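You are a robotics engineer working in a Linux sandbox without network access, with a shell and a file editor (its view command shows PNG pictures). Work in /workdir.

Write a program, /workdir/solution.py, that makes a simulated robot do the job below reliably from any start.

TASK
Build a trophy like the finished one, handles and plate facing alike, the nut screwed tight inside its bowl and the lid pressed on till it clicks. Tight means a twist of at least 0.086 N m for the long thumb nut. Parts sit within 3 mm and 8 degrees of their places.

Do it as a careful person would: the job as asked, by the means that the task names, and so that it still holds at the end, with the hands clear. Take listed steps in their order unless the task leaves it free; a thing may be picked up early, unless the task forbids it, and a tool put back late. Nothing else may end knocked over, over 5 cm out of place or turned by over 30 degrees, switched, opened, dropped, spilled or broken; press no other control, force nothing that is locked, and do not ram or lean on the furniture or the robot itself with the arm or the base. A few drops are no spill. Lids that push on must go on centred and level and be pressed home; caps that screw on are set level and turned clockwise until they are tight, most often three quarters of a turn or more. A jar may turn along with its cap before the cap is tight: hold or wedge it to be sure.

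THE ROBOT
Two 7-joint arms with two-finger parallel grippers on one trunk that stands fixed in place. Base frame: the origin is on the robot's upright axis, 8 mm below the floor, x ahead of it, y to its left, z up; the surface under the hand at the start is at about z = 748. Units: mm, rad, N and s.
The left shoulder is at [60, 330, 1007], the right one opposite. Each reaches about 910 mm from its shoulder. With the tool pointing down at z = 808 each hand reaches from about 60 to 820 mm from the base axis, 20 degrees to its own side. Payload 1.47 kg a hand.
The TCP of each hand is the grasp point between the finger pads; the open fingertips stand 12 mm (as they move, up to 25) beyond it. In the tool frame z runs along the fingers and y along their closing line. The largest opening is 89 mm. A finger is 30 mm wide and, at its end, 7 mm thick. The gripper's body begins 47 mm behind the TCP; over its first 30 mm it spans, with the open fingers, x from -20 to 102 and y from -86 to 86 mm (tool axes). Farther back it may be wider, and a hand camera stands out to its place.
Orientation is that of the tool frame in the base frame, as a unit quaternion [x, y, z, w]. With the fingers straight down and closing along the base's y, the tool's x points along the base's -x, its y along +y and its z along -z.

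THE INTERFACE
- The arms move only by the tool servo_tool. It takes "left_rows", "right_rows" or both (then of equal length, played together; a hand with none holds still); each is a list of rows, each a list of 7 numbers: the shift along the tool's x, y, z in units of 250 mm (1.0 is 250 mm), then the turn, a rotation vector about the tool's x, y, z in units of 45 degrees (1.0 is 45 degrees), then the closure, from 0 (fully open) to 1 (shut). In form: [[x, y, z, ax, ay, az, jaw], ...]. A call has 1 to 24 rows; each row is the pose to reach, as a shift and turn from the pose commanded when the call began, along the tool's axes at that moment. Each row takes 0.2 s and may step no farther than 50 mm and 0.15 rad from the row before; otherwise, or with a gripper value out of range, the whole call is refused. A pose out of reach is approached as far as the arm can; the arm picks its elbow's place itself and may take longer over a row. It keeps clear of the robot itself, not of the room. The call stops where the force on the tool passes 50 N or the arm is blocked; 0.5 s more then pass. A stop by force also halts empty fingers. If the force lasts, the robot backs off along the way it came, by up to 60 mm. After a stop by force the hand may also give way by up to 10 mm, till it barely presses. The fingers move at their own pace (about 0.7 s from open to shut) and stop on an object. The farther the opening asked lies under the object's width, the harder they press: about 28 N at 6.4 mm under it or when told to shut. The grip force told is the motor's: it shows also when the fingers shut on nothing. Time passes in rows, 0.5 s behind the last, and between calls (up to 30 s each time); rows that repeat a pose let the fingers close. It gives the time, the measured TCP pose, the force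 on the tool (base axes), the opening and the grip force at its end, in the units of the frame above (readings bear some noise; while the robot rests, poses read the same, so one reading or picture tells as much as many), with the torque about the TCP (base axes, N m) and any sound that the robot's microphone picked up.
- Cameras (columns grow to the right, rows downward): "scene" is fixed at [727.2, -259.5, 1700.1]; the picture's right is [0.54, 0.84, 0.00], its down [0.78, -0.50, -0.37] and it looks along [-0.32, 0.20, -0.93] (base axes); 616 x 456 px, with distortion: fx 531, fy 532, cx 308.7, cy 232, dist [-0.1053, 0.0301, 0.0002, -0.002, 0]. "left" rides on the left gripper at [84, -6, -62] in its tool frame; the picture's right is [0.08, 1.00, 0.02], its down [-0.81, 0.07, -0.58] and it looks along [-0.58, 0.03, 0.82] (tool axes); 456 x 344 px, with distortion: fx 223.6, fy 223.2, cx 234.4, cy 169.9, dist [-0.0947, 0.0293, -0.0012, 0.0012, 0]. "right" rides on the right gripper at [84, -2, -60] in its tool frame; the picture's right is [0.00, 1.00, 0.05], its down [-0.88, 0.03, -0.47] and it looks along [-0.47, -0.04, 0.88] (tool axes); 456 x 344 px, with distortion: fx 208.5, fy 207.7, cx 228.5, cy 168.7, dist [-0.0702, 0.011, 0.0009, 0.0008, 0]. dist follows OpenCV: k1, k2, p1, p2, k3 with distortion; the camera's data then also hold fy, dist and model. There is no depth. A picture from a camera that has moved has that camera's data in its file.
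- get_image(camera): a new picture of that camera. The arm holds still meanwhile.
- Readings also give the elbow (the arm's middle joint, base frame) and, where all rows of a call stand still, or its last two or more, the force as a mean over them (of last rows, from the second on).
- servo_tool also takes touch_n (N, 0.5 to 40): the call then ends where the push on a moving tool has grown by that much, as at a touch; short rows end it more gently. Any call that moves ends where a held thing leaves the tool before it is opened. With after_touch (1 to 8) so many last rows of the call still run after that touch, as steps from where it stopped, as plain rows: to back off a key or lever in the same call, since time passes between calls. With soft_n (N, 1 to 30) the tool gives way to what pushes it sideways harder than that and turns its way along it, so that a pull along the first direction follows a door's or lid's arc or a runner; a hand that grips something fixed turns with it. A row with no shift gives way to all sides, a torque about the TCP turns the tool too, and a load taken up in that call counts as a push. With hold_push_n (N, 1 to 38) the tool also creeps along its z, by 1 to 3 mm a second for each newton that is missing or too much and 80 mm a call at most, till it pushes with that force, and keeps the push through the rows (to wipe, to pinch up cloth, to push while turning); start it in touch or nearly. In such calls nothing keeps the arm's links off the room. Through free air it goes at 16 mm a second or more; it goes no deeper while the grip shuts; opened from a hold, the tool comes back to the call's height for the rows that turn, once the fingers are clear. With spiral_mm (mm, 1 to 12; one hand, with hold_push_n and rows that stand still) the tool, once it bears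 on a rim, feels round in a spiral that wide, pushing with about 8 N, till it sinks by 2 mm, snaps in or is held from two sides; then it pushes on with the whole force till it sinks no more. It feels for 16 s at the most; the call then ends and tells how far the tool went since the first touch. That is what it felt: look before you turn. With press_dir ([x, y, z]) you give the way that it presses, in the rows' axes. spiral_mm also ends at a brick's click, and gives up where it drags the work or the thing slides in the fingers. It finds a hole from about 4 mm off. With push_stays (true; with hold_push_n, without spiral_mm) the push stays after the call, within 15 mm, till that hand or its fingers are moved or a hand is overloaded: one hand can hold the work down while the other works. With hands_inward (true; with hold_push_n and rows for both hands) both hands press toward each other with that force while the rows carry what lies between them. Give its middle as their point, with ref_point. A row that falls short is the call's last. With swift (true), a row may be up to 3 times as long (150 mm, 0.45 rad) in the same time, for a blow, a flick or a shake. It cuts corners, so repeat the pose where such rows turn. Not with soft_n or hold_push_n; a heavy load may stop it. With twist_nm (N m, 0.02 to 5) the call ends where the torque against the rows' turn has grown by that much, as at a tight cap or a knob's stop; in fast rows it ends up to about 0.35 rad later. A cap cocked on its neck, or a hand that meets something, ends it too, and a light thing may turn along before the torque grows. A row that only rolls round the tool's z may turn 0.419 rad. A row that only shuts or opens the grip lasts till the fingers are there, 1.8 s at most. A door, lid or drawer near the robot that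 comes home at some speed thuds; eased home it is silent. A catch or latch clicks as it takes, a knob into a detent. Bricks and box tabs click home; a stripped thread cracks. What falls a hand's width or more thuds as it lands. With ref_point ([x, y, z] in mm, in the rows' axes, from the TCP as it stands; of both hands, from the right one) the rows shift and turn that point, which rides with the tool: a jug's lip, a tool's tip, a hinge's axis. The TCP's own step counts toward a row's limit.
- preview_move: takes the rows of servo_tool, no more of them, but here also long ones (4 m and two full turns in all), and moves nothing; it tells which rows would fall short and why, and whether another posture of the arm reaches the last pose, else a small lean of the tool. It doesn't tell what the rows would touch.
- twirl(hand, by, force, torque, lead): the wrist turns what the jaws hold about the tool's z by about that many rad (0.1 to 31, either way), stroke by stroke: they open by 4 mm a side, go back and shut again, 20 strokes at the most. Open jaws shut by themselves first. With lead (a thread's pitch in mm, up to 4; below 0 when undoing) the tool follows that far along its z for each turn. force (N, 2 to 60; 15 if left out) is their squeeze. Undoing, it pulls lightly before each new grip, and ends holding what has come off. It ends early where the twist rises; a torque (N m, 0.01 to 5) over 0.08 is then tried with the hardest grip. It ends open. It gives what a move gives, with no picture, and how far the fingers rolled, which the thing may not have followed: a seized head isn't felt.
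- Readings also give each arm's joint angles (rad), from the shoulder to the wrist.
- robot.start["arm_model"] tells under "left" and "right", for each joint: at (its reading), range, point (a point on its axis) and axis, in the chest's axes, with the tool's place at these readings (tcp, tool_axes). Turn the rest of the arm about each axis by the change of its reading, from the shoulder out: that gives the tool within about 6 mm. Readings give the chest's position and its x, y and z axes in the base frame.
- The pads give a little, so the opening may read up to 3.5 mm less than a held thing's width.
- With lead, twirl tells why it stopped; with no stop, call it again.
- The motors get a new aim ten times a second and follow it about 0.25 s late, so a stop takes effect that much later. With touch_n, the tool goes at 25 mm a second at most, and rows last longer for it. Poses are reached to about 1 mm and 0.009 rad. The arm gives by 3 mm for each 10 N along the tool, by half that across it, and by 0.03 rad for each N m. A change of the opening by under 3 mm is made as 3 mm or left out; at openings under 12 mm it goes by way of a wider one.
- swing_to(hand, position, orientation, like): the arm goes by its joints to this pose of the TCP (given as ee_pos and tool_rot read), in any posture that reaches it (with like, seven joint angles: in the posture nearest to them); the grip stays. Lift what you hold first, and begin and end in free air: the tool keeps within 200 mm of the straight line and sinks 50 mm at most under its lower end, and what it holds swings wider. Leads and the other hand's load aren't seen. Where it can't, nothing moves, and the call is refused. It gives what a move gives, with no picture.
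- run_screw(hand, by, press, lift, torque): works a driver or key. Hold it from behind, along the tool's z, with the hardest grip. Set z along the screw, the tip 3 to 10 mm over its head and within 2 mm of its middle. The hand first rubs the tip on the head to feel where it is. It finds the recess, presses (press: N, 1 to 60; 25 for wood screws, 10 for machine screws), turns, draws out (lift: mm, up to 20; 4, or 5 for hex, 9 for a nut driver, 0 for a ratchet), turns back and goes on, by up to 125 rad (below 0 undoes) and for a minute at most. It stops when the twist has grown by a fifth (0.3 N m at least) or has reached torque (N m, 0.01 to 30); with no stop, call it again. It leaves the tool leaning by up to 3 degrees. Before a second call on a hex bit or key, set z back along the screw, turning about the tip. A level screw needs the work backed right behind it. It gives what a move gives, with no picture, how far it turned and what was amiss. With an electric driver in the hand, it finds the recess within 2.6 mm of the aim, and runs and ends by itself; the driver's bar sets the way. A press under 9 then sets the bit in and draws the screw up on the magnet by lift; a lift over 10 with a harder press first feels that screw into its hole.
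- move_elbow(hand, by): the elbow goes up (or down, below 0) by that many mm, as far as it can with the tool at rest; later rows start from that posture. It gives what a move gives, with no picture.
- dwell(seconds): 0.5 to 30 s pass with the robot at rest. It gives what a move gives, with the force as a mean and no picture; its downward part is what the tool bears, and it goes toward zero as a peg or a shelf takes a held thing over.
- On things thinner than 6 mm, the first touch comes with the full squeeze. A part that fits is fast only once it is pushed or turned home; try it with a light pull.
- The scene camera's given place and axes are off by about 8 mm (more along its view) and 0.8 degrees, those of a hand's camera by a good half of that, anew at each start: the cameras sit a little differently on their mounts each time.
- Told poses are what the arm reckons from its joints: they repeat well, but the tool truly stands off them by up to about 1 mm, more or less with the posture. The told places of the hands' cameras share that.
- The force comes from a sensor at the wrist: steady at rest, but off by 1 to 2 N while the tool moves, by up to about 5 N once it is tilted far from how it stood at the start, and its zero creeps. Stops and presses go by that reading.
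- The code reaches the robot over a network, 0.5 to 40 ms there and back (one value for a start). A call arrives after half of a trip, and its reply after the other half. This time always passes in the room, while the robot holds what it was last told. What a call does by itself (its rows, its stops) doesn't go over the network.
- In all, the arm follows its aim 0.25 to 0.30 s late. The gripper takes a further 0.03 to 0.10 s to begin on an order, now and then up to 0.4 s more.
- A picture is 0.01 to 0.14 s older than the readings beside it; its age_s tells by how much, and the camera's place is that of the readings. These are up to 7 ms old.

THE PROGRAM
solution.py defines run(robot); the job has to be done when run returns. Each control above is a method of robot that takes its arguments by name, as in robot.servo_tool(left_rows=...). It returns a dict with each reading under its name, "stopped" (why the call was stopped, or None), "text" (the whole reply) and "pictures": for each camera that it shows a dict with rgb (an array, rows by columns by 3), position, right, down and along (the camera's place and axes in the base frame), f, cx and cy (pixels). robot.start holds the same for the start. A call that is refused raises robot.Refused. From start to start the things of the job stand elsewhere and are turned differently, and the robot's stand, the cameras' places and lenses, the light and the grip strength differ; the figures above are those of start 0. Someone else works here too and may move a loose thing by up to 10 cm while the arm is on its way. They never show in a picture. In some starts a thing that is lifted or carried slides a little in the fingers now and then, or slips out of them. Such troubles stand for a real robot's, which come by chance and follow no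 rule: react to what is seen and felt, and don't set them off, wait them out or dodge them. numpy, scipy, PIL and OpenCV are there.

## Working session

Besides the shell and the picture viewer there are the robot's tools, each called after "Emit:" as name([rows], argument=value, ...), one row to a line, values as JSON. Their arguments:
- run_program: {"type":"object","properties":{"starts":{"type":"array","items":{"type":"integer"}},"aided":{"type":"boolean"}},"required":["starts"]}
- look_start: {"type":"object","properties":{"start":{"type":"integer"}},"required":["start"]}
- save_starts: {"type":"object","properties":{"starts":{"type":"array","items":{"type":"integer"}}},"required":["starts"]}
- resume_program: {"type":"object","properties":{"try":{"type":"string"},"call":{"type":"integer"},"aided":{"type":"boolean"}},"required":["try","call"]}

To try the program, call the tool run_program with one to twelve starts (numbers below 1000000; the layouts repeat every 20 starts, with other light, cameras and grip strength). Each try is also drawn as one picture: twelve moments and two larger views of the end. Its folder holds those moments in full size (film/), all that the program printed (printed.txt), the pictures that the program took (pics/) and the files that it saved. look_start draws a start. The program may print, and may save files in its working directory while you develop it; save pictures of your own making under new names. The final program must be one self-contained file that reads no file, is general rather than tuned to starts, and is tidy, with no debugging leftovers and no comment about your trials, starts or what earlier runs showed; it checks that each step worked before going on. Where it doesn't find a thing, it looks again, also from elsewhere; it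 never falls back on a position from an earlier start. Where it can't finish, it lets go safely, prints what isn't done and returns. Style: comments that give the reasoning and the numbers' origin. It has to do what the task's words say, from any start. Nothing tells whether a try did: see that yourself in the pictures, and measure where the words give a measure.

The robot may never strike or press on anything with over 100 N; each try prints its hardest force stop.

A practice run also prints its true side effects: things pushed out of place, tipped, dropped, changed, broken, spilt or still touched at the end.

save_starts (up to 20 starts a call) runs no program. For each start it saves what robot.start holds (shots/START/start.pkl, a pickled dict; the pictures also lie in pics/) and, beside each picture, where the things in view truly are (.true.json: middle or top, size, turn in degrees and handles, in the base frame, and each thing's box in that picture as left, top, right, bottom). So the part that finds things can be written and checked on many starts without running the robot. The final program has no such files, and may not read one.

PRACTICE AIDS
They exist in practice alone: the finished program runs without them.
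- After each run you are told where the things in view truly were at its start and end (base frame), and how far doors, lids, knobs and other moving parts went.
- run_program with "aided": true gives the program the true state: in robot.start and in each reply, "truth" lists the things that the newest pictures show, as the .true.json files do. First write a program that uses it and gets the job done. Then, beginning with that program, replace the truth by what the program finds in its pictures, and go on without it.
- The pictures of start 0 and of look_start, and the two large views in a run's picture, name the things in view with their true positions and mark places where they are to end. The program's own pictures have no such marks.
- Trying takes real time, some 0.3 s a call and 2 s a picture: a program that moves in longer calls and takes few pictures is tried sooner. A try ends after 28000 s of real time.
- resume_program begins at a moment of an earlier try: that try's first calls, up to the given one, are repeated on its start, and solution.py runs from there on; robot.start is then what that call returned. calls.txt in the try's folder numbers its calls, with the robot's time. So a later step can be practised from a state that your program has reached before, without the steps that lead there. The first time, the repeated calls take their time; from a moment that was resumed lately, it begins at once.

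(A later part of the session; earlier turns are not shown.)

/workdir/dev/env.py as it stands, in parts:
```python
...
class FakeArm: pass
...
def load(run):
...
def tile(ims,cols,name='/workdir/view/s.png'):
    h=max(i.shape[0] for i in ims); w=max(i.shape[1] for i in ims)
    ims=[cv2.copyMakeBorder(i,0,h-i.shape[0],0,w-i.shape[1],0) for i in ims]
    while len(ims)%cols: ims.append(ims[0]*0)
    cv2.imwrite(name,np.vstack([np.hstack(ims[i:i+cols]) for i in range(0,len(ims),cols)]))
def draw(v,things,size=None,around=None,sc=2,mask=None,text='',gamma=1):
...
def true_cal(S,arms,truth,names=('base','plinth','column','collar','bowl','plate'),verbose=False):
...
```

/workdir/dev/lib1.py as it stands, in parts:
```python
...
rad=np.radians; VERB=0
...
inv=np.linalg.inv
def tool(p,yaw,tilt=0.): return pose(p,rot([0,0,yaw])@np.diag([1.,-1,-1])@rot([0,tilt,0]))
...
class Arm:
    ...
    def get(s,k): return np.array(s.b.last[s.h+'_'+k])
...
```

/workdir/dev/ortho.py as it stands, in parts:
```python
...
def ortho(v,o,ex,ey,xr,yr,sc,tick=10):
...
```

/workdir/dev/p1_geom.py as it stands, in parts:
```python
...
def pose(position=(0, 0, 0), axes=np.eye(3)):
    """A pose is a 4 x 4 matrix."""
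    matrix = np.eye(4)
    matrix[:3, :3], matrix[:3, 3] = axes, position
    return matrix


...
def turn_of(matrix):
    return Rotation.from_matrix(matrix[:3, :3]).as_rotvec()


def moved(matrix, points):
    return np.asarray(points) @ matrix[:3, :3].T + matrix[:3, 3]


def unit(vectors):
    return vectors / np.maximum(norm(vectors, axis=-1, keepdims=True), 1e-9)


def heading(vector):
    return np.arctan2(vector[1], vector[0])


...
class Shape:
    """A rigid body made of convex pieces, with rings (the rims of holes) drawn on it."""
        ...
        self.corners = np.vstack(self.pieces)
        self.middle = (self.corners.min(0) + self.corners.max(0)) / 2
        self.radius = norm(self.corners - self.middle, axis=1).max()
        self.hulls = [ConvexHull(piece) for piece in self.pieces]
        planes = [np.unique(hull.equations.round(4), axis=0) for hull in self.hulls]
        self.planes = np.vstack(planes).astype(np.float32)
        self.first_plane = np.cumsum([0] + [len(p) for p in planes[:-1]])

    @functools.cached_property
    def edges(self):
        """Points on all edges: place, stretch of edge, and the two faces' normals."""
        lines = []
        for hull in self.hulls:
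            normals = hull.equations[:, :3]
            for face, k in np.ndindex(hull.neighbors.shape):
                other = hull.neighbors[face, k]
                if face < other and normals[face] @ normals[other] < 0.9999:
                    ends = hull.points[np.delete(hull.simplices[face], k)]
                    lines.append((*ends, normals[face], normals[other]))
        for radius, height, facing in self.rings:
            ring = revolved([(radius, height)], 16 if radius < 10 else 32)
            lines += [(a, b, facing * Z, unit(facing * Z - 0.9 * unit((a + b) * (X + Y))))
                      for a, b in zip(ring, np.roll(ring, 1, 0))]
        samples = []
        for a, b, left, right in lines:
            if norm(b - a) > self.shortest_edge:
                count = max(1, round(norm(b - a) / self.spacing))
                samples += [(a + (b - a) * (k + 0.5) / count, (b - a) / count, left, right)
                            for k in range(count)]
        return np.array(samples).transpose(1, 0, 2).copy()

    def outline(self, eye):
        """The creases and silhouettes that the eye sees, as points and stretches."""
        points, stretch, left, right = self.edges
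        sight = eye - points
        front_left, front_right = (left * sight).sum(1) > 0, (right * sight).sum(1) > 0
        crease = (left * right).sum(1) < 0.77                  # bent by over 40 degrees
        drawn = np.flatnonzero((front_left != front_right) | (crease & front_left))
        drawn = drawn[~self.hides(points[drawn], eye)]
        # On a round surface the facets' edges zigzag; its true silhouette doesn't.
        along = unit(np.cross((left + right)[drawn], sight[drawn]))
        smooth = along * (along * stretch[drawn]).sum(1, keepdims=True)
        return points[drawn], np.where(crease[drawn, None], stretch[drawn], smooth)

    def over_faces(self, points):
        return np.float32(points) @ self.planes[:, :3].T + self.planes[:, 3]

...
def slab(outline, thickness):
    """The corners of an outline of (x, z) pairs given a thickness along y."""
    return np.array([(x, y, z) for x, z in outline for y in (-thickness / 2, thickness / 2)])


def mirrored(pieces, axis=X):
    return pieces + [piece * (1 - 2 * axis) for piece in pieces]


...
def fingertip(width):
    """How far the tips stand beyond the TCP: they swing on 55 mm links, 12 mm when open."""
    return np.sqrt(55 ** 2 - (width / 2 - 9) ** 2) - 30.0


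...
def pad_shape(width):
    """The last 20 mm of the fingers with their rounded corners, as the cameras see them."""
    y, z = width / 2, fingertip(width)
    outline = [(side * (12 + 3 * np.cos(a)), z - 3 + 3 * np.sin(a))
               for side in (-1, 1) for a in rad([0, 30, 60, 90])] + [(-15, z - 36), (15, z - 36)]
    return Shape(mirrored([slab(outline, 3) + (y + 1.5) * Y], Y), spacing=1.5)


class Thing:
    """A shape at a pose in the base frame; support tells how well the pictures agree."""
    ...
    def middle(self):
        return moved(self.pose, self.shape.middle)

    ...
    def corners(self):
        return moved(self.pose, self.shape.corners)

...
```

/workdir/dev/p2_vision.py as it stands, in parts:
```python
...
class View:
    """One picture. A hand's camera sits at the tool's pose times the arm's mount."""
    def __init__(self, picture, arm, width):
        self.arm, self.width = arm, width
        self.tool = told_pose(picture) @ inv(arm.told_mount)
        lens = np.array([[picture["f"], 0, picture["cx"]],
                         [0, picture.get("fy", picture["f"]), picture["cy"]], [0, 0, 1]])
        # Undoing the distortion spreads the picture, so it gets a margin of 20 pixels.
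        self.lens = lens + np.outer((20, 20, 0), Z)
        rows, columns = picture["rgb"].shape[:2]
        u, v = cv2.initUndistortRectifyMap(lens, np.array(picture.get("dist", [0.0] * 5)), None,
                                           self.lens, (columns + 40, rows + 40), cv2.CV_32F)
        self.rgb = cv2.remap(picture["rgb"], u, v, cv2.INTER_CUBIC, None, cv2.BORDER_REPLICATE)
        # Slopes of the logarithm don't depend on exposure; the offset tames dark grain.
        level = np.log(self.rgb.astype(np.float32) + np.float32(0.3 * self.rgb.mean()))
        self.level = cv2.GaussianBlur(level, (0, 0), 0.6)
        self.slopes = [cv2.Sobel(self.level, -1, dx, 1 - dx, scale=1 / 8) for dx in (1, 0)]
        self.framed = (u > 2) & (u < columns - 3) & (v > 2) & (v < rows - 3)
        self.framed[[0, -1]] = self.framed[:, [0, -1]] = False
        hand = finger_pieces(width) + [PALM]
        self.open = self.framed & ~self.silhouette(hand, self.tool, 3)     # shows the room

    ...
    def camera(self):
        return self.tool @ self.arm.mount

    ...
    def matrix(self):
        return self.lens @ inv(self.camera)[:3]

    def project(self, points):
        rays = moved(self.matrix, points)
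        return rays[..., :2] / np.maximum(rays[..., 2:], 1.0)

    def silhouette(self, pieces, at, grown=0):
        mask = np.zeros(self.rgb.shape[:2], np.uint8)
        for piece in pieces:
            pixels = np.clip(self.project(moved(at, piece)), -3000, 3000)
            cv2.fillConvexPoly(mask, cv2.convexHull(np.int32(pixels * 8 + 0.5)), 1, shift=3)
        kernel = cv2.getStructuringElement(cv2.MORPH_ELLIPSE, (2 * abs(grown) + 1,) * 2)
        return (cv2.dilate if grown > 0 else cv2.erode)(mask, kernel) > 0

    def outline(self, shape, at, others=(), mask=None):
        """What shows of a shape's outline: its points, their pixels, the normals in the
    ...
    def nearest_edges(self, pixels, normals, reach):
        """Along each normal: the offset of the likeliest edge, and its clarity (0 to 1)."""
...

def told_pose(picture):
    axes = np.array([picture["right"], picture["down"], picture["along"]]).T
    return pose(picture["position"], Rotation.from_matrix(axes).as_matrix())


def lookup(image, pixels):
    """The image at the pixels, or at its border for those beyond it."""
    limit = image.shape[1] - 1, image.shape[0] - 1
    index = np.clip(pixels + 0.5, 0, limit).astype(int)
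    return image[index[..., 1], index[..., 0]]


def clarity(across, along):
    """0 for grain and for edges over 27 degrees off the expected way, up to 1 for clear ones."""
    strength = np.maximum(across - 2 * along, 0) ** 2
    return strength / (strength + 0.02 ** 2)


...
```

View /workdir/view/s.png

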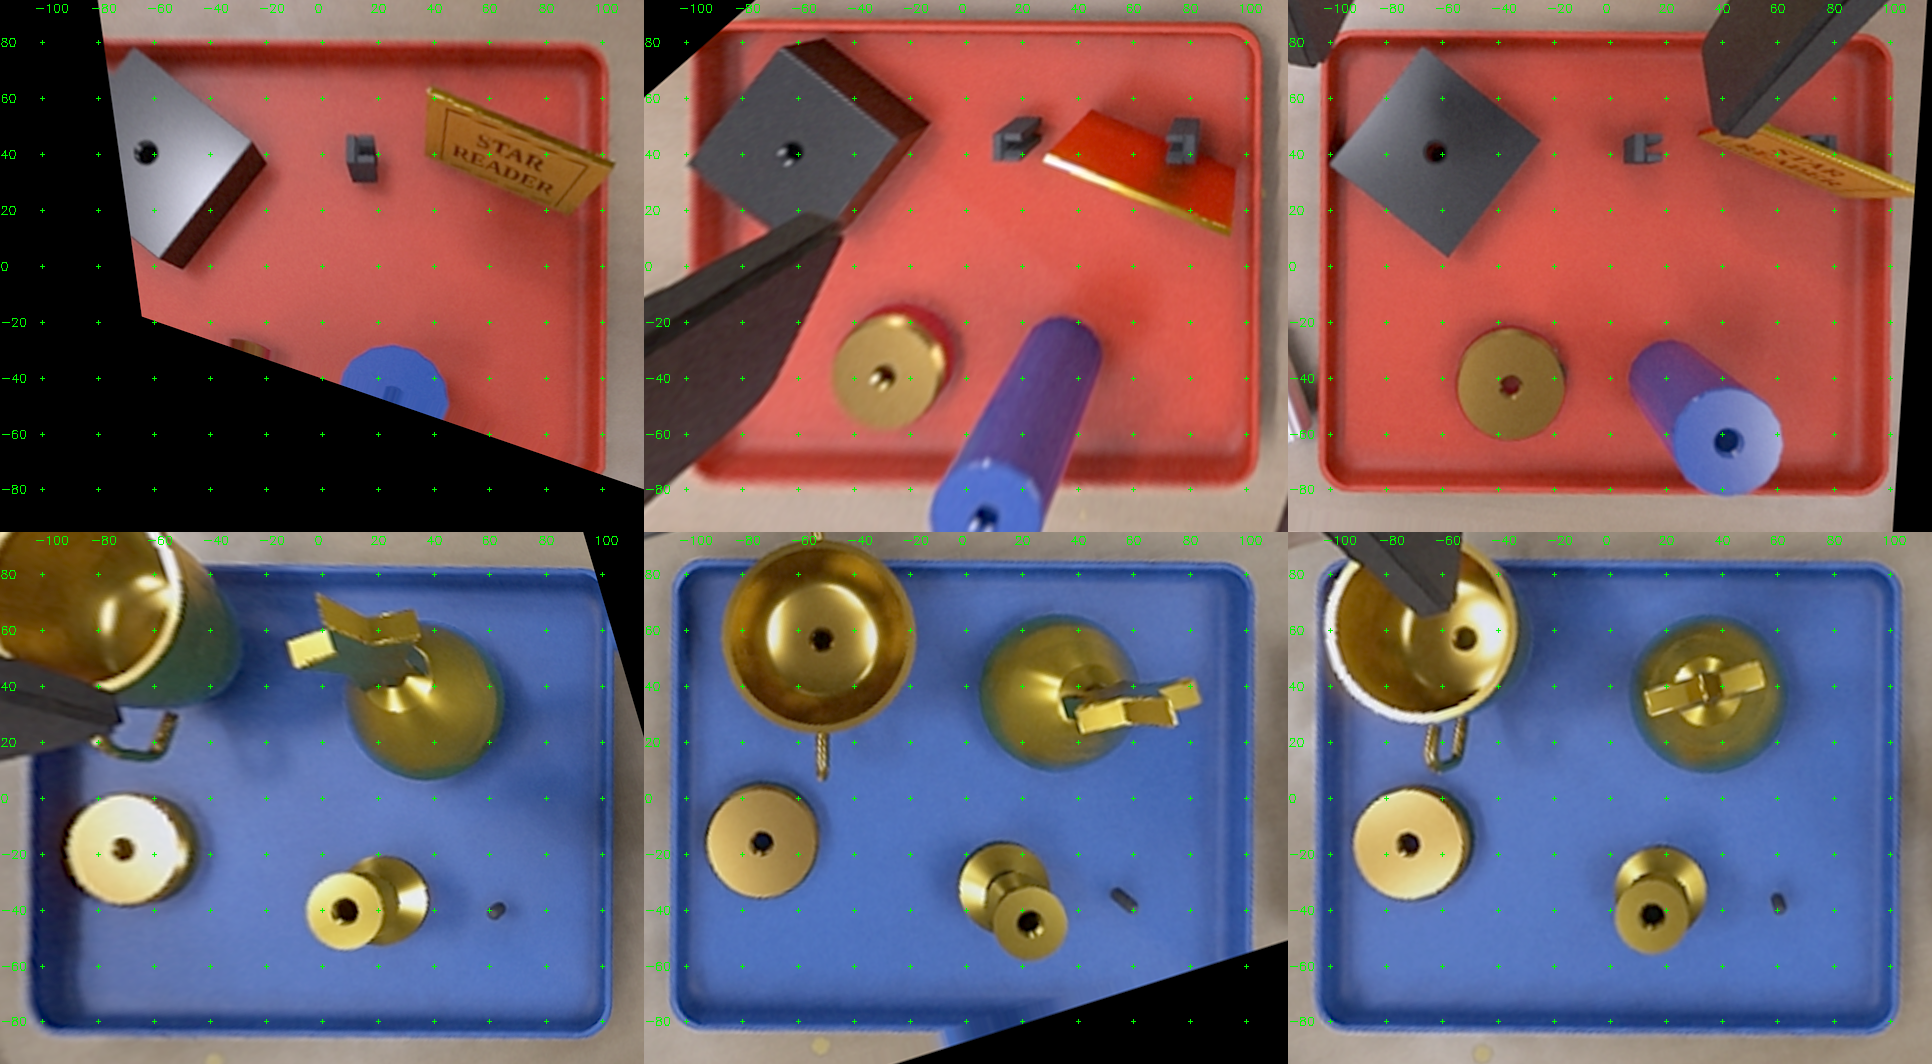

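```bash
cd /workdir && cat > dev/t2.py <<'E'
exec(open('/workdir/dev/env.py').read())
ims=[]; out={}
for r in sorted(glob.glob('runs/008_*'))+sorted(glob.glob('runs/005_*')):
    S,arms,truth=load(r); true_cal(S,arms,truth)
    out[r]={h:inv(a.told_mount)@a.mount for h,a in arms.items()}
    print(r[-7:],*[np.r_[D[:3,3],np.degrees(turn_of(D))].round(1) for D in out[r].values()],[a.told_mount[:3,3].round() for a in arms.values()])
    if len(ims)<12:
      for h in arms:
        V=[s['v'] for s in S if s['cam']==h and s['tag']=='cal']; v=V[0]; v.rgb=np.mean([w.rgb for w in V],0).astype(np.uint8)
        SHAPES['pad']=pad_shape(v.width); t=Thing('pad',v.tool); c=t.corners
        ims.append(draw(v,[t],440,c[:20] if h=='left' else c[20:],mask=v.framed,gamma=.55))
pickle.dump(out,open('dev/true_mounts.pkl','wb'))
tile(ims,4)
E
python dev/t2.py
```

```text
start21 [-2.   3.5 -7.5 -0.   0.1  0.3] [ 2.9  0.1 -1.5  0.2 -0.  -0.2] [array([ 92.,  -6., -67.]), array([ 93.,  -4., -62.])]
start22 [ 6.9 -1.9 -0.4 -0.1 -0.6  0.2] [-0.2  3.7 -4.7  0.2  0.3 -0. ] [array([ 94.,  -5., -64.]), array([ 89.,  -6., -66.])]
start24 [ 0.8 -4.5 -2.4  0.4  0.2  0.2] [ 3.4 -2.2  3.6  0.  -0.3 -0.3] [array([ 95.,   0., -65.]), array([ 89.,  -5., -64.])]
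start27 [ 2.9 -4.4  0.1 -0.4 -0.4  0.4] [-5.5 -0.5 -4.5  0.   0.1 -0.1] [array([ 91.,   3., -62.]), array([ 86.,  -1., -65.])]
start28 [-10.6   2.1   1.1   0.    0.6   0.3] [ 3.7 -2.5 -3.5 -0.2  0.   0.3] [array([ 88.,  -1., -63.]), array([ 88.,  -5., -63.])]
start29 [11.  -5.5 -5.9 -0.3 -0.9  0.1] [-1.8 -1.8 -2.7 -0.3  0.3 -0.6] [array([ 93.,   5., -62.]), array([ 89.,  -5., -65.])]
start30 [-3.7 -3.3 -2.9 -0.1  0.1  0.2] [ 0.1  2.4 -4.8  0.2  0.5  0.2] [array([ 89.,  -2., -63.]), array([ 95.,   2., -64.])]
start31 [-0.5  5.5 -2.  -0.1  0.1 -0.3] [10.9 -5.8 -4.7 -0.4 -0.7 -0.1] [array([ 94.,   4., -65.]), array([ 87.,  -1., -64.])]
start38 [ 4.2 -0.7  7.6 -0.  -0.3  0.3] [ 3.   4.6 -1.9 -0.1  0.1  0.6] [array([ 91.,   2., -62.]), array([ 89.,  -3., -61.])]
start39 [ 2.8  1.4  5.8 -0.   0.1 -0.1] [ 6.4  6.5  5.4  0.4 -0.8  0. ] [array([ 88.,   0., -61.]), array([ 85.,   4., -60.])]
_start0 [-7.3 -2.1 -3.7 -0.8  0.3 -0.1] [ 2.9 -0.8 -3.9 -0.1 -0.1 -0. ] [array([ 84.,  -5., -62.]), array([ 84.,  -2., -60.])]
start13 [ 1.6 -1.2  0.3 -0.2 -0.2 -0.5] [-0.1  4.   3.4  0.2 -0.1  0.4] [array([ 92.,  -4., -60.]), array([ 87.,   3., -63.])]
_start5 [ 4.4  3.3 -3.2  0.5  0.3  0.2] [ 6.7  0.6  4.6 -0.1 -0.5 -0.1] [array([ 92.,   2., -66.]), array([ 92.,  -6., -61.])]
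_start6 [ 0.6  2.1 -2.6  0.7 -0.1 -0.4] [ 1.6  0.9  4.9 -0.5 -0.2 -0.3] [array([ 92.,  -5., -62.]), array([ 93.,   3., -65.])]
```

View /workdir/view/s.png

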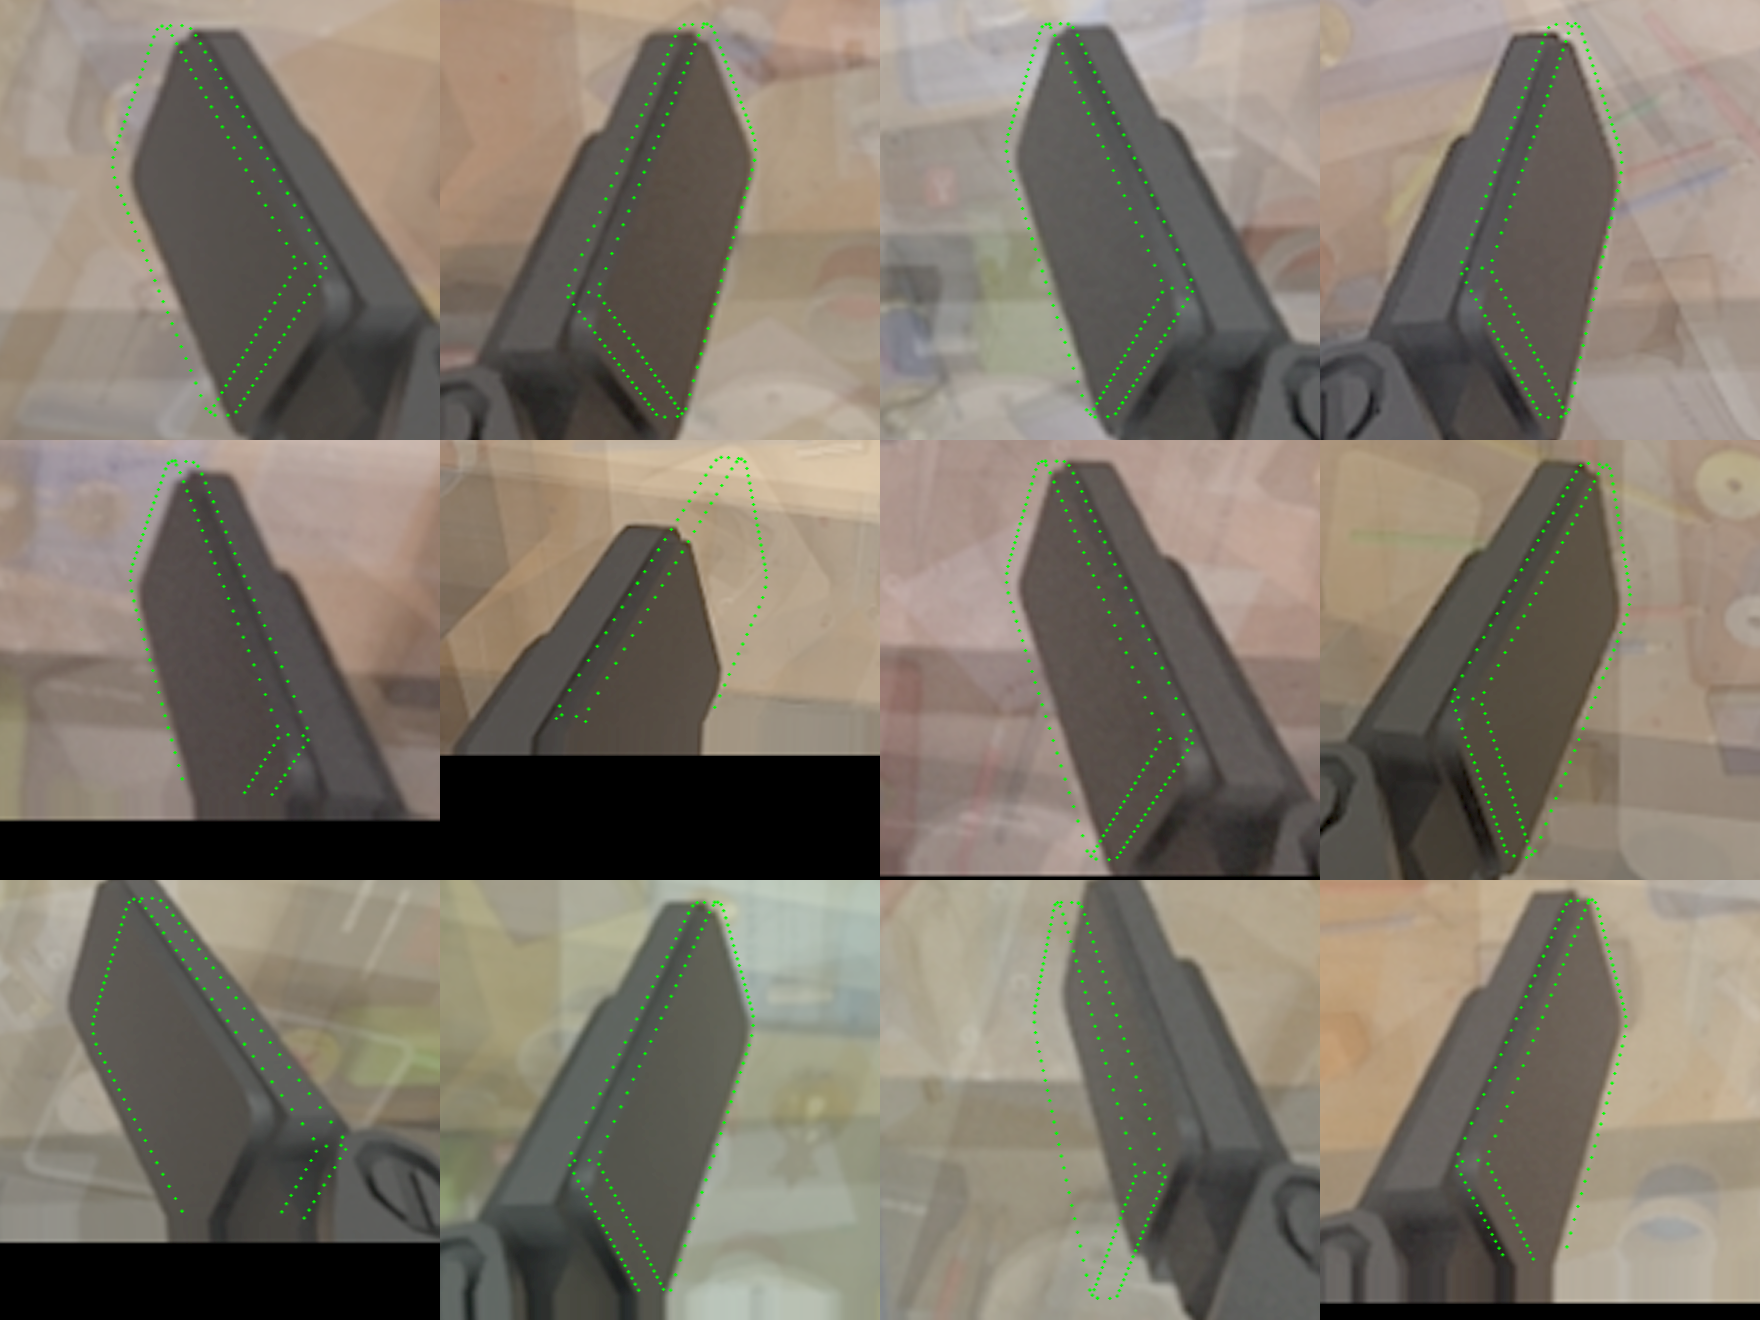

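```bash
cd /workdir && python - <<'E'
s=open('dev/p2_vision.py').read()
s=s.replace('''

def told_pose(picture):''','''
    @functools.cached_property
    def edge_maps(self):
        """For 8 directions of the normal: the clarity of edges nearby, from 0 to 100."""
        maps = []
        for angle in np.arange(8) * np.pi / 8:
            across, along = (norm(self.slopes[0] * np.float32(np.cos(a))
                                  + self.slopes[1] * np.float32(np.sin(a)), axis=2)
                             for a in (angle, angle + np.pi / 2))
            maps.append(cv2.GaussianBlur(100 * clarity(across, along), (0, 0), 0.7))
        return np.uint8(maps)

    def scan(self, shape, at, shifts, mask=None):
        """For each shift of a shape: the lengths of outline on an edge and in view."""
        mask = self.open if mask is None else mask
        points, _, normals, _, lengths = self.outline(shape, at, mask=np.ones((1, 1), bool))
        ends = np.cumsum(lengths)
        picked = np.searchsorted(ends, (np.arange(48) + 0.5) / 48 * ends[-1])
        directions = np.rint(heading(normals[picked].T) * 8 / np.pi).astype(np.int32) % 8
        rays = (np.float32(moved(self.matrix, points[picked]).T)[:, :, None]
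                + np.float32(self.matrix[:, :3] @ shifts.T)[:, None])
        rows, columns = mask.shape
        u, v = (np.int32(np.clip(ray / np.maximum(rays[2], 1) + 0.5, 0, size - 1))
                for ray, size in zip(rays, (columns, rows)))
        pixels = v * columns + u
        seen = mask.take(pixels)
        clear = self.edge_maps.take(pixels + directions[:, None] * mask.size) * seen
        return np.array([clear.mean(0) / 100, seen.mean(0)]) * ends[-1]


def told_pose(picture):''')
open('dev/p2_vision.py','w').write(s)
E
cat > dev/t2.py <<'E'
exec(open('/workdir/dev/env.py').read())
from scipy.optimize import minimize
def pad(width,P):
    yi,yo,hw,dz,r,zs,ys,hw2=P
    y,z=width/2,fingertip(width)+dz
    o=[(s*(hw-r+r*np.cos(a)),z-r+r*np.sin(a)) for s in(-1,1) for a in rad([0,30,60,90])]+[(-hw,z-38),(hw,z-38)]
    return Shape(mirrored([slab(o,yo-yi)+(y+(yi+yo)/2)*Y,box((-hw2,hw2),(y+4,y+ys),(z-38,z-zs))],Y),spacing=1.5)
P=np.array([1,7,15,0,3,17,10,15.]); M=[]; out={}
g=np.arange(-14,14.1,1); G=box(g,g,g)
for r in sorted(glob.glob('runs/008_*'))+sorted(glob.glob('runs/005_*')):
    S,arms,truth=load(r); sh=pad(88.8,P); first=[]
    for h,a in arms.items():
        V=[s['v'] for s in S if s['cam']==h and s['tag']=='cal']
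        s=[s for s in S if s['cam']==h and s['tag']=='cal']; pic=dict(s[0]['pic'],rgb=np.mean([x['pic']['rgb'] for x in s],0).astype(np.uint8))
        v=View(pic,a,88.8); t0=time.time(); m,n=v.scan(sh,v.tool,G@v.tool[:3,:3].T,v.framed); k=(m/(n+10)).argmax(); first.append((G[k],(m/(n+10))[k].round(2)))
        a.mount=pose(-G[k])@a.mount; M.append(v)
    true_cal(S,arms,truth)
    out[r]={h:inv(a.told_mount)@a.mount for h,a in arms.items()}
    print(r[-7:],*[f"{-f[0]} {f[1]} {(a.mount-a.told_mount)[:3,3].round(1)} {np.degrees(turn_of(out[r][a.name])).round(1)}" for f,a in zip(first,arms.values())])
pickle.dump(out,open('dev/true_mounts.pkl','wb'))
def cost(P):
    sh=pad(88.8,P); c=0
    for v,mask in zip(M,masks):
        p,px,n,g,l=v.outline(sh,v.tool,mask=mask); keep=moved(inv(v.tool),p)[:,2]>-22; o,cl=v.nearest_edges(px,n,4); c+=(l*cl*keep/(1+(o/1.5)**2)).sum()/(l*keep).sum()
    return -c/len(M)
for it in range(2):
    masks=[v.framed&~v.silhouette(pad(88.8,P).pieces,v.tool,-2) for v in M]
    R=minimize(cost,P,method='Powell',options=dict(maxfev=400,xtol=.05)); P=R.x; print(P,R.fun)
SHAPES['pad']=pad(88.8,P)
tile([draw(v,[Thing('pad',v.tool)],330,Thing('pad',v.tool).corners[:28] if i%2 else Thing('pad',v.tool).corners[28:],mask=m,gamma=.55) for i,(v,m) in enumerate(zip(M[:12],masks))],6)
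E
time python dev/t2.py
```

```text
start21 [ 3. -4. -6.] 0.47 [ 1.2 -3.  -8.6] [0.  0.2 0.3] [ 2.  2. -0.] 0.47 [ 0.7  2.9 -1.4] [ 0.2 -0.  -0.2]
start22 [3. 4. 2.] 0.45 [1.9 6.9 0.4] [-0.1 -0.6  0.2] [ 2. -0. -4.] 0.47 [-0.4 -0.2 -6. ] [ 0.2  0.3 -0. ]
start24 [ 8. -0.  2.] 0.56 [5.5 1.3 0.3] [0.4 0.2 0.2] [ 1. -3. 14.] 0.43 [-3.5  9.  16.5] [ 0.5 -1.  -0.3]
start27 [4. 1. 2.] 0.47 [4.2 3.2 2.9] [-0.5 -0.5  0.5] [ 4. -4. -3.] 0.47 [ 2.6 -4.9 -4.2] [ 0.   0.1 -0.1]
start28 [-0. -9. -7.] 0.47 [-0.9 -7.3 -7.9] [ 0.  -0.3 -0.1] [ 5.  3. -2.] 0.55 [ 3.8  3.7 -2.1] [-0.2  0.1  0.3]
start29 [ 8.  3. -7.] 0.44 [ 7.6  4.8 -7.3] [0.1 0.1 0.2] [ 2. -1. -3.] 0.45 [ 3.1 -1.9 -1.4] [-0.3  0.3 -0.6]
start30 [ 5. -4. -0.] 0.42 [ 4.3 -3.8 -0.6] [-0.1  0.1  0.2] [ 3.  2. -4.] 0.52 [ 0.7  0.1 -5.4] [0.2 0.5 0.2]
start31 [-3. -2. -3.] 0.43 [-3.8 -0.8 -5. ] [-0.1  0.1 -0.3] [ 9.  5. -8.] 0.49 [ 7.   4.5 -9. ] [ 0.2  0.4 -0.2]
start38 [-2.  2. 11.] 0.54 [-2.5  3.   9.2] [-0.2 -0.1  0.4] [-0.  3. -4.] 0.49 [-2.9  2.7 -4.4] [-0.1  0.1  0.6]
start39 [-2. -0.  6.] 0.49 [-4.7  1.4  5.5] [-0.1  0.3 -0.1] [-6.  2.  5.] 0.34 [-7.9  3.1  5.2] [-0.1 -0.2  0.1]
_start0 [ 2. -5. -7.] 0.42 [ 1.9 -4.1 -6.5] [-0.5 -0.3 -0.5] [ 1.  3. 14.] 0.45 [-4.1 -2.7 -0.7] [0.9 0.9 0.2]
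start13 [ 4. -0.  1.] 0.5 [1.  1.5 0.9] [-0.2 -0.2 -0.5] [-7. -2.  5.] 0.4 [-5.3  0.1  1.2] [ 0.3 -0.1  0.4]
_start5 [ 4.  5. -2.] 0.48 [-0.7  5.  -4.6] [0.4 0.3 0.3] [-9.  4.  8.] 0.51 [-4.4  1.7  3.7] [ 0.1  0.4 -0.1]
_start6 [ 3. -0. -2.] 0.52 [-0.8  0.5 -3.5] [ 0.7 -0.1 -0.4] [-3.  1.  3.] 0.46 [-3.6  1.9  3.7] [-0.5 -0.3 -0.3]
[ 0.95  7.71 15.38 -1.57  2.81 42.55 10.   17.62] -0.517918390372129
[ 0.78  8.14 15.29 -1.17  8.31 43.55 12.05 19.67] -0.5185540443403414
real	0m34.475s
user	0m34.066s
sys	0m0.648s
```

View /workdir/view/s.png

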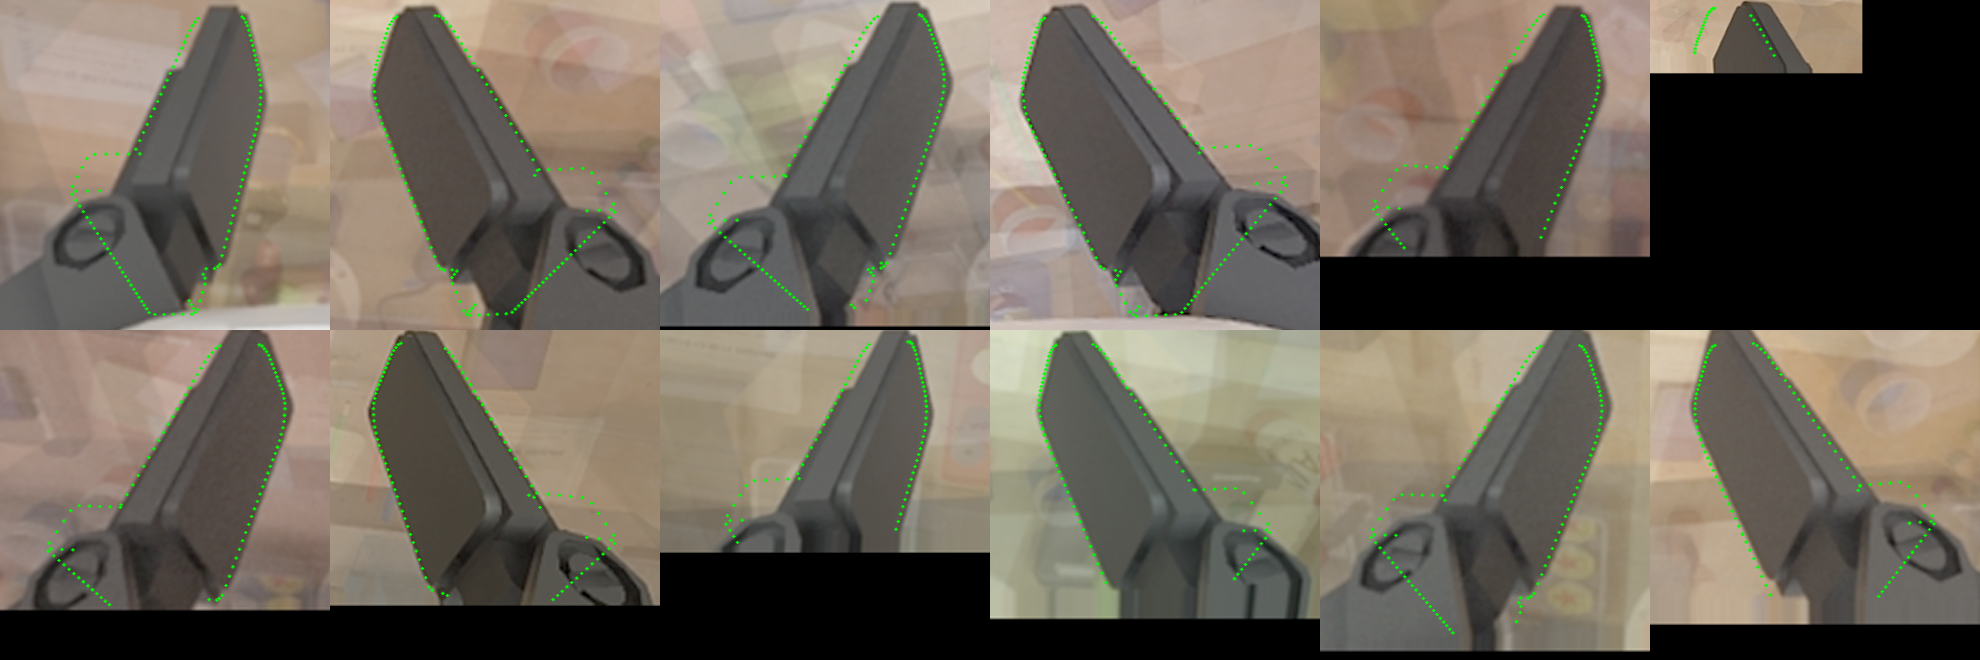

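```bash
cd /workdir && cat > dev/t2.py <<'E'
exec(open('/workdir/dev/env.py').read())
from ortho import ortho
out={}; M=[]
g=np.arange(-14,14.1,2); G=box(g,g,g)
for r in sorted(glob.glob('runs/008_*'))+sorted(glob.glob('runs/005_*')):
    S,arms,truth=load(r)
    for h,a in arms.items():
        s=[s for s in S if s['cam']==h and s['tag']=='cal']
        m,n=sum(x['v'].scan(t.shape,t.pose,G@x['v'].tool[:3,:3].T) for x in s for t in truth if t.name in('base','plinth','column','collar','bowl') and lookup(x['v'].open,x['v'].project(t.middle)))
        a.mount=pose(-G[(m/n).argmax()])@a.mount
        pic=dict(s[0]['pic'],rgb=np.mean([x['pic']['rgb'] for x in s],0).astype(np.uint8)); M.append((pic,a))
    true_cal(S,arms,truth)
    out[r]={h:inv(a.told_mount)@a.mount for h,a in arms.items()}
print(np.std([(a.mount-a.told_mount)[:3,3] for p,a in M],0),np.mean([(a.mount-a.told_mount)[:3,3] for p,a in M],0),np.degrees(np.std([turn_of(inv(a.told_mount)@a.mount) for p,a in M],0)))
pickle.dump(out,open('dev/true_mounts.pkl','wb')); pickle.dump([(p,a.told_mount,a.mount) for p,a in M],open('dev/fingers.pkl','wb'))
V=[View(p,a,88.8) for p,a in M]
def avg(o,ex,ey,xr,yr):
    I=np.array([ortho(v,o,ex,ey,xr,yr,12,5) for v in V]).astype(np.float32); I[I.sum(3)==0]=np.nan; return np.nan_to_num(np.nanmean(I,0)).astype(np.uint8)
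tile([avg([15,s*44.4,0],s*Y,Z,(-10,25),(-45,20)) for s in (1,-1)]+[avg([0,s*45.4,0],X,Z,(-20,20),(-45,20)) for s in (1,-1)],4)
E
time python dev/t2.py
```

```text
[3.91 3.21 6.09] [ 0.11  0.91 -1.01] [0.28 0.27 0.31]
real	0m20.734s
user	0m20.155s
sys	0m1.236s
```

View /workdir/view/s.png

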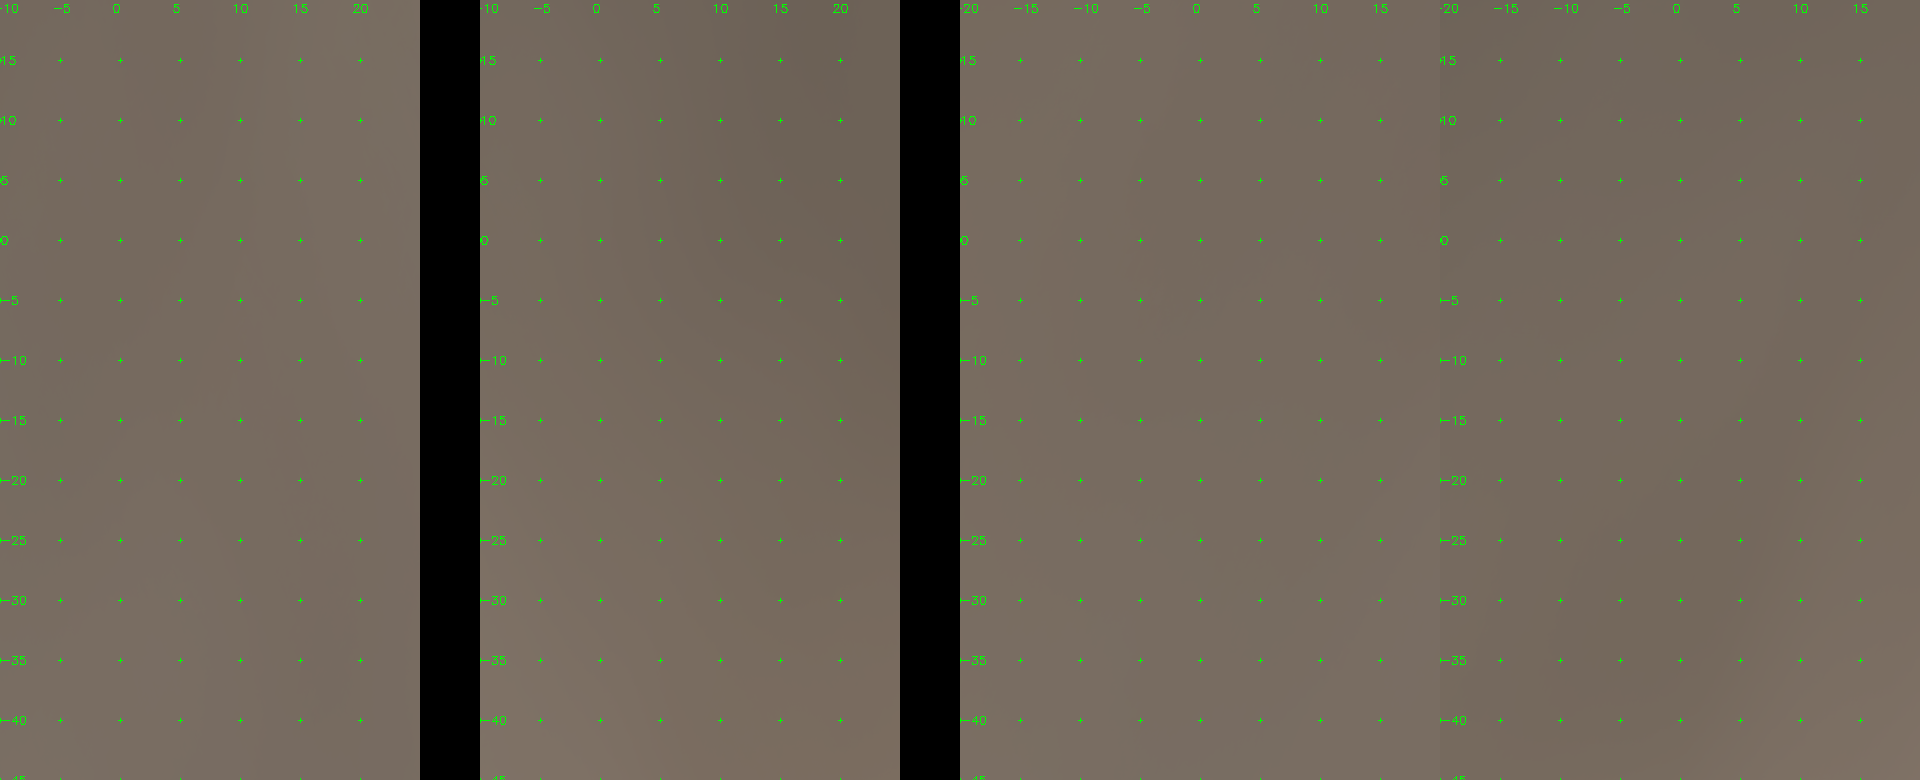

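```bash
cd /workdir && cat >> dev/env.py <<'E'
def finger_views():
    V=[]
    for p,t,m in pickle.load(open('/workdir/dev/fingers.pkl','rb')):
        a=FakeArm(); a.told_mount,a.mount=t,m; v=View(p,a,88.8); v.tool=np.eye(4); V.append(v)
    return V
E
cat > dev/t3.py <<'E'
exec(open('/workdir/dev/env.py').read())
from ortho import ortho
V=finger_views(); print([(v.arm.mount-v.arm.told_mount)[2,3].round().item() for v in V])
def avg(o,ex,ey,xr,yr):
    I=np.array([ortho(v,o,ex,ey,xr,yr,10,5) for v in V]).astype(np.float32); I[I.sum(3)==0]=np.nan; return np.nan_to_num(np.nanmedian(I,0)).astype(np.uint8)
tile([avg([15,s*44.4,0],s*Y,Z,(-10,25),(-40,20)) for s in (1,-1)]+[avg([0,s*45.4,0],X,Z,(-20,20),(-40,20)) for s in (1,-1)],4)
E
python dev/t3.py
```

```text
[-9.0, -1.0, 0.0, -6.0, 0.0, 20.0, 3.0, -4.0, -8.0, -2.0, -7.0, -1.0, -1.0, -5.0, -5.0, -9.0, 9.0, -4.0, 6.0, 5.0, -7.0, -3.0, 1.0, 1.0, -5.0, 3.0, -3.0, 4.0]
```

View /workdir/view/s.png

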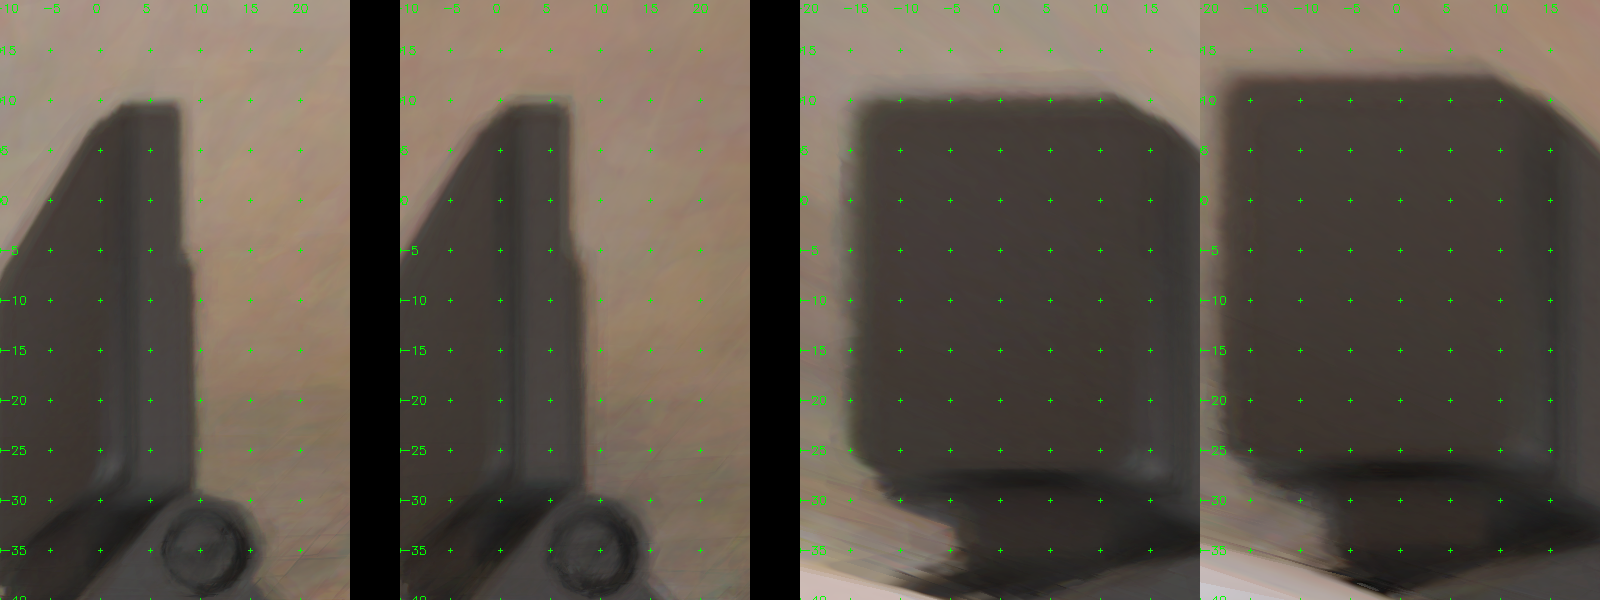

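```bash
cd /workdir && cat > dev/t3.py <<'E'
exec(open('/workdir/dev/env.py').read())
out=pickle.load(open('dev/true_mounts.pkl','rb')); res=[]
for r in out:
    S,arms,truth=load(r); row=[]
    L0={id(s['v']):s['v'].lens.copy() for s in S if 'v' in s}
    for d in (0,-.5,.5):
        for h,a in arms.items(): a.mount=a.told_mount@out[r][h]
        for s in S:
            if 'v' in s: s['v'].lens=L0[id(s['v'])]+np.outer((d,d,0),Z)
        true_cal(S,arms,truth)
        row.append([np.r_[(inv(a.told_mount)@a.mount)[:3,3],np.degrees(turn_of(inv(a.told_mount)@a.mount))] for a in arms.values()])
    res.append(row)
res=np.array(res); print(res.mean((0,2))); print(res.std((0,2))); print(res[:,0].mean(0))
E
python dev/t3.py; cat start0/pics/000_left.json
```

```text
[[ 0.93  0.43 -0.87  0.01  0.04  0.01]
 [ 0.26 -0.07 -0.75  0.06  0.02  0.02]
 [ 1.59  0.93 -0.99 -0.03  0.06  0.  ]]
[[3.19 3.12 6.57 0.28 0.27 0.32]
 [3.15 3.13 6.58 0.27 0.28 0.32]
 [3.21 3.12 6.56 0.29 0.27 0.32]]
[[ 0.59  0.13 -1.99 -0.   -0.04  0.03]
 [ 1.26  0.73  0.25  0.03  0.12 -0.01]]
{"position": [287.0, 120.2, 1132.4], "right": [-0.0784, 0.9967, -0.0189], "down": [0.8149, 0.0751, 0.5748], "along": [0.5743, 0.0297, -0.8181], "f": 223.6, "cx": 234.4, "cy": 169.9, "fy": 223.2, "dist": [-0.0947, 0.0293, -0.0012, 0.0012, 0], "model": "radial", "age_s": 0.027}
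```

```bash
cd /workdir && python - <<'E'
s=open('dev/p2_vision.py').read()
s=s.replace('''        lens = np.array([[picture["f"], 0, picture["cx"]],
                         [0, picture.get("fy", picture["f"]), picture["cy"]], [0, 0, 1]])
''','''        # cx and cy count from the picture's corner, OpenCV from the first pixel's middle.
        lens = np.array([[picture["f"], 0, picture["cx"] - 0.5],
                         [0, picture.get("fy", picture["f"]), picture["cy"] - 0.5], [0, 0, 1]])
''')
open('dev/p2_vision.py','w').write(s)
s=open('dev/t2.py').read()
s=s[:s.index('V=[View(p,a')].replace("G=box(g,g,g)","G=box(g,g,g*2)").replace("G@x['v'].tool[:3,:3].T","G@x['v'].camera[:3,:3].T").replace("a.mount=pose(-G[(m/n).argmax()])@a.mount","a.mount=a.mount@pose(-G[(m/n).argmax()])")
open('dev/truecal.py','w').write(s)
E
python dev/truecal.py; cat > dev/t3.py <<'E'
exec(open('/workdir/dev/env.py').read())
V=finger_views(); w=44.4
# line: a,b, direction in which to report the offset
for name,a,b,d in (('far',(-15,.5,-20),(-15,.5,6),Y),('tip',(-10,.5,11),(8,.5,11),Y),('end',(14,3,11),(14,6,11),Z),('outer',(14,7.5,-2),(14,7.5,8),Y),('outer2',(14,9,-25),(14,9,-8),Y),('groove',(14,2.3,-22),(14,2.3,6),Y)):
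    R=[]
    for v in V:
        r=[]
        for s in (1,-1):
            P=(np.linspace(a,b,12)+w*Y)*(1,s,1); px=v.project(P); n=unit((px[-1]-px[0])[::-1]*(1,-1))+0*px; ok=lookup(v.framed,px)
            o,c=v.nearest_edges(px,n,4); g=((v.project(P+d*(1,s,1))-px)*n).sum(1); r.append(np.median((o/g)[ok]) if ok.any() else np.nan)
        R.append(r)
    R=np.array(R); mad=lambda x:1.48*np.nanmedian(abs(x-np.nanmedian(x)))
    print(name,np.nanmedian(R,0),'spread sym %.2f anti %.2f'%(mad(R.mean(1)),mad(np.diff(R)/2)),np.nanmedian(R[::2],0),np.nanmedian(R[1::2],0))
E
python dev/t3.py
```

```text
[3.93 3.21 6.1 ] [ 0.44  0.33 -0.7 ] [0.27 0.27 0.31]
far [ 0.23 -0.25] spread sym 0.35 anti 0.58 [ 0.39 -0.45] [-0.08  0.1 ]
tip [ 0.23 -0.07] spread sym 0.43 anti 0.53 [ 0.23 -0.33] [0.22 0.17]
end [0.14 0.08] spread sym 0.85 anti 0.16 [0.19 0.11] [0.09 0.08]
outer [0.94 0.67] spread sym 0.50 anti 0.54 [1.06 0.05] [0.94 1.03]
outer2 [0.43 0.19] spread sym 0.37 anti 0.42 [0.24 0.29] [0.44 0.17]
groove [0.38 0.31] spread sym 0.20 anti 0.22 [0.38 0.43] [0.45 0.2 ]
```

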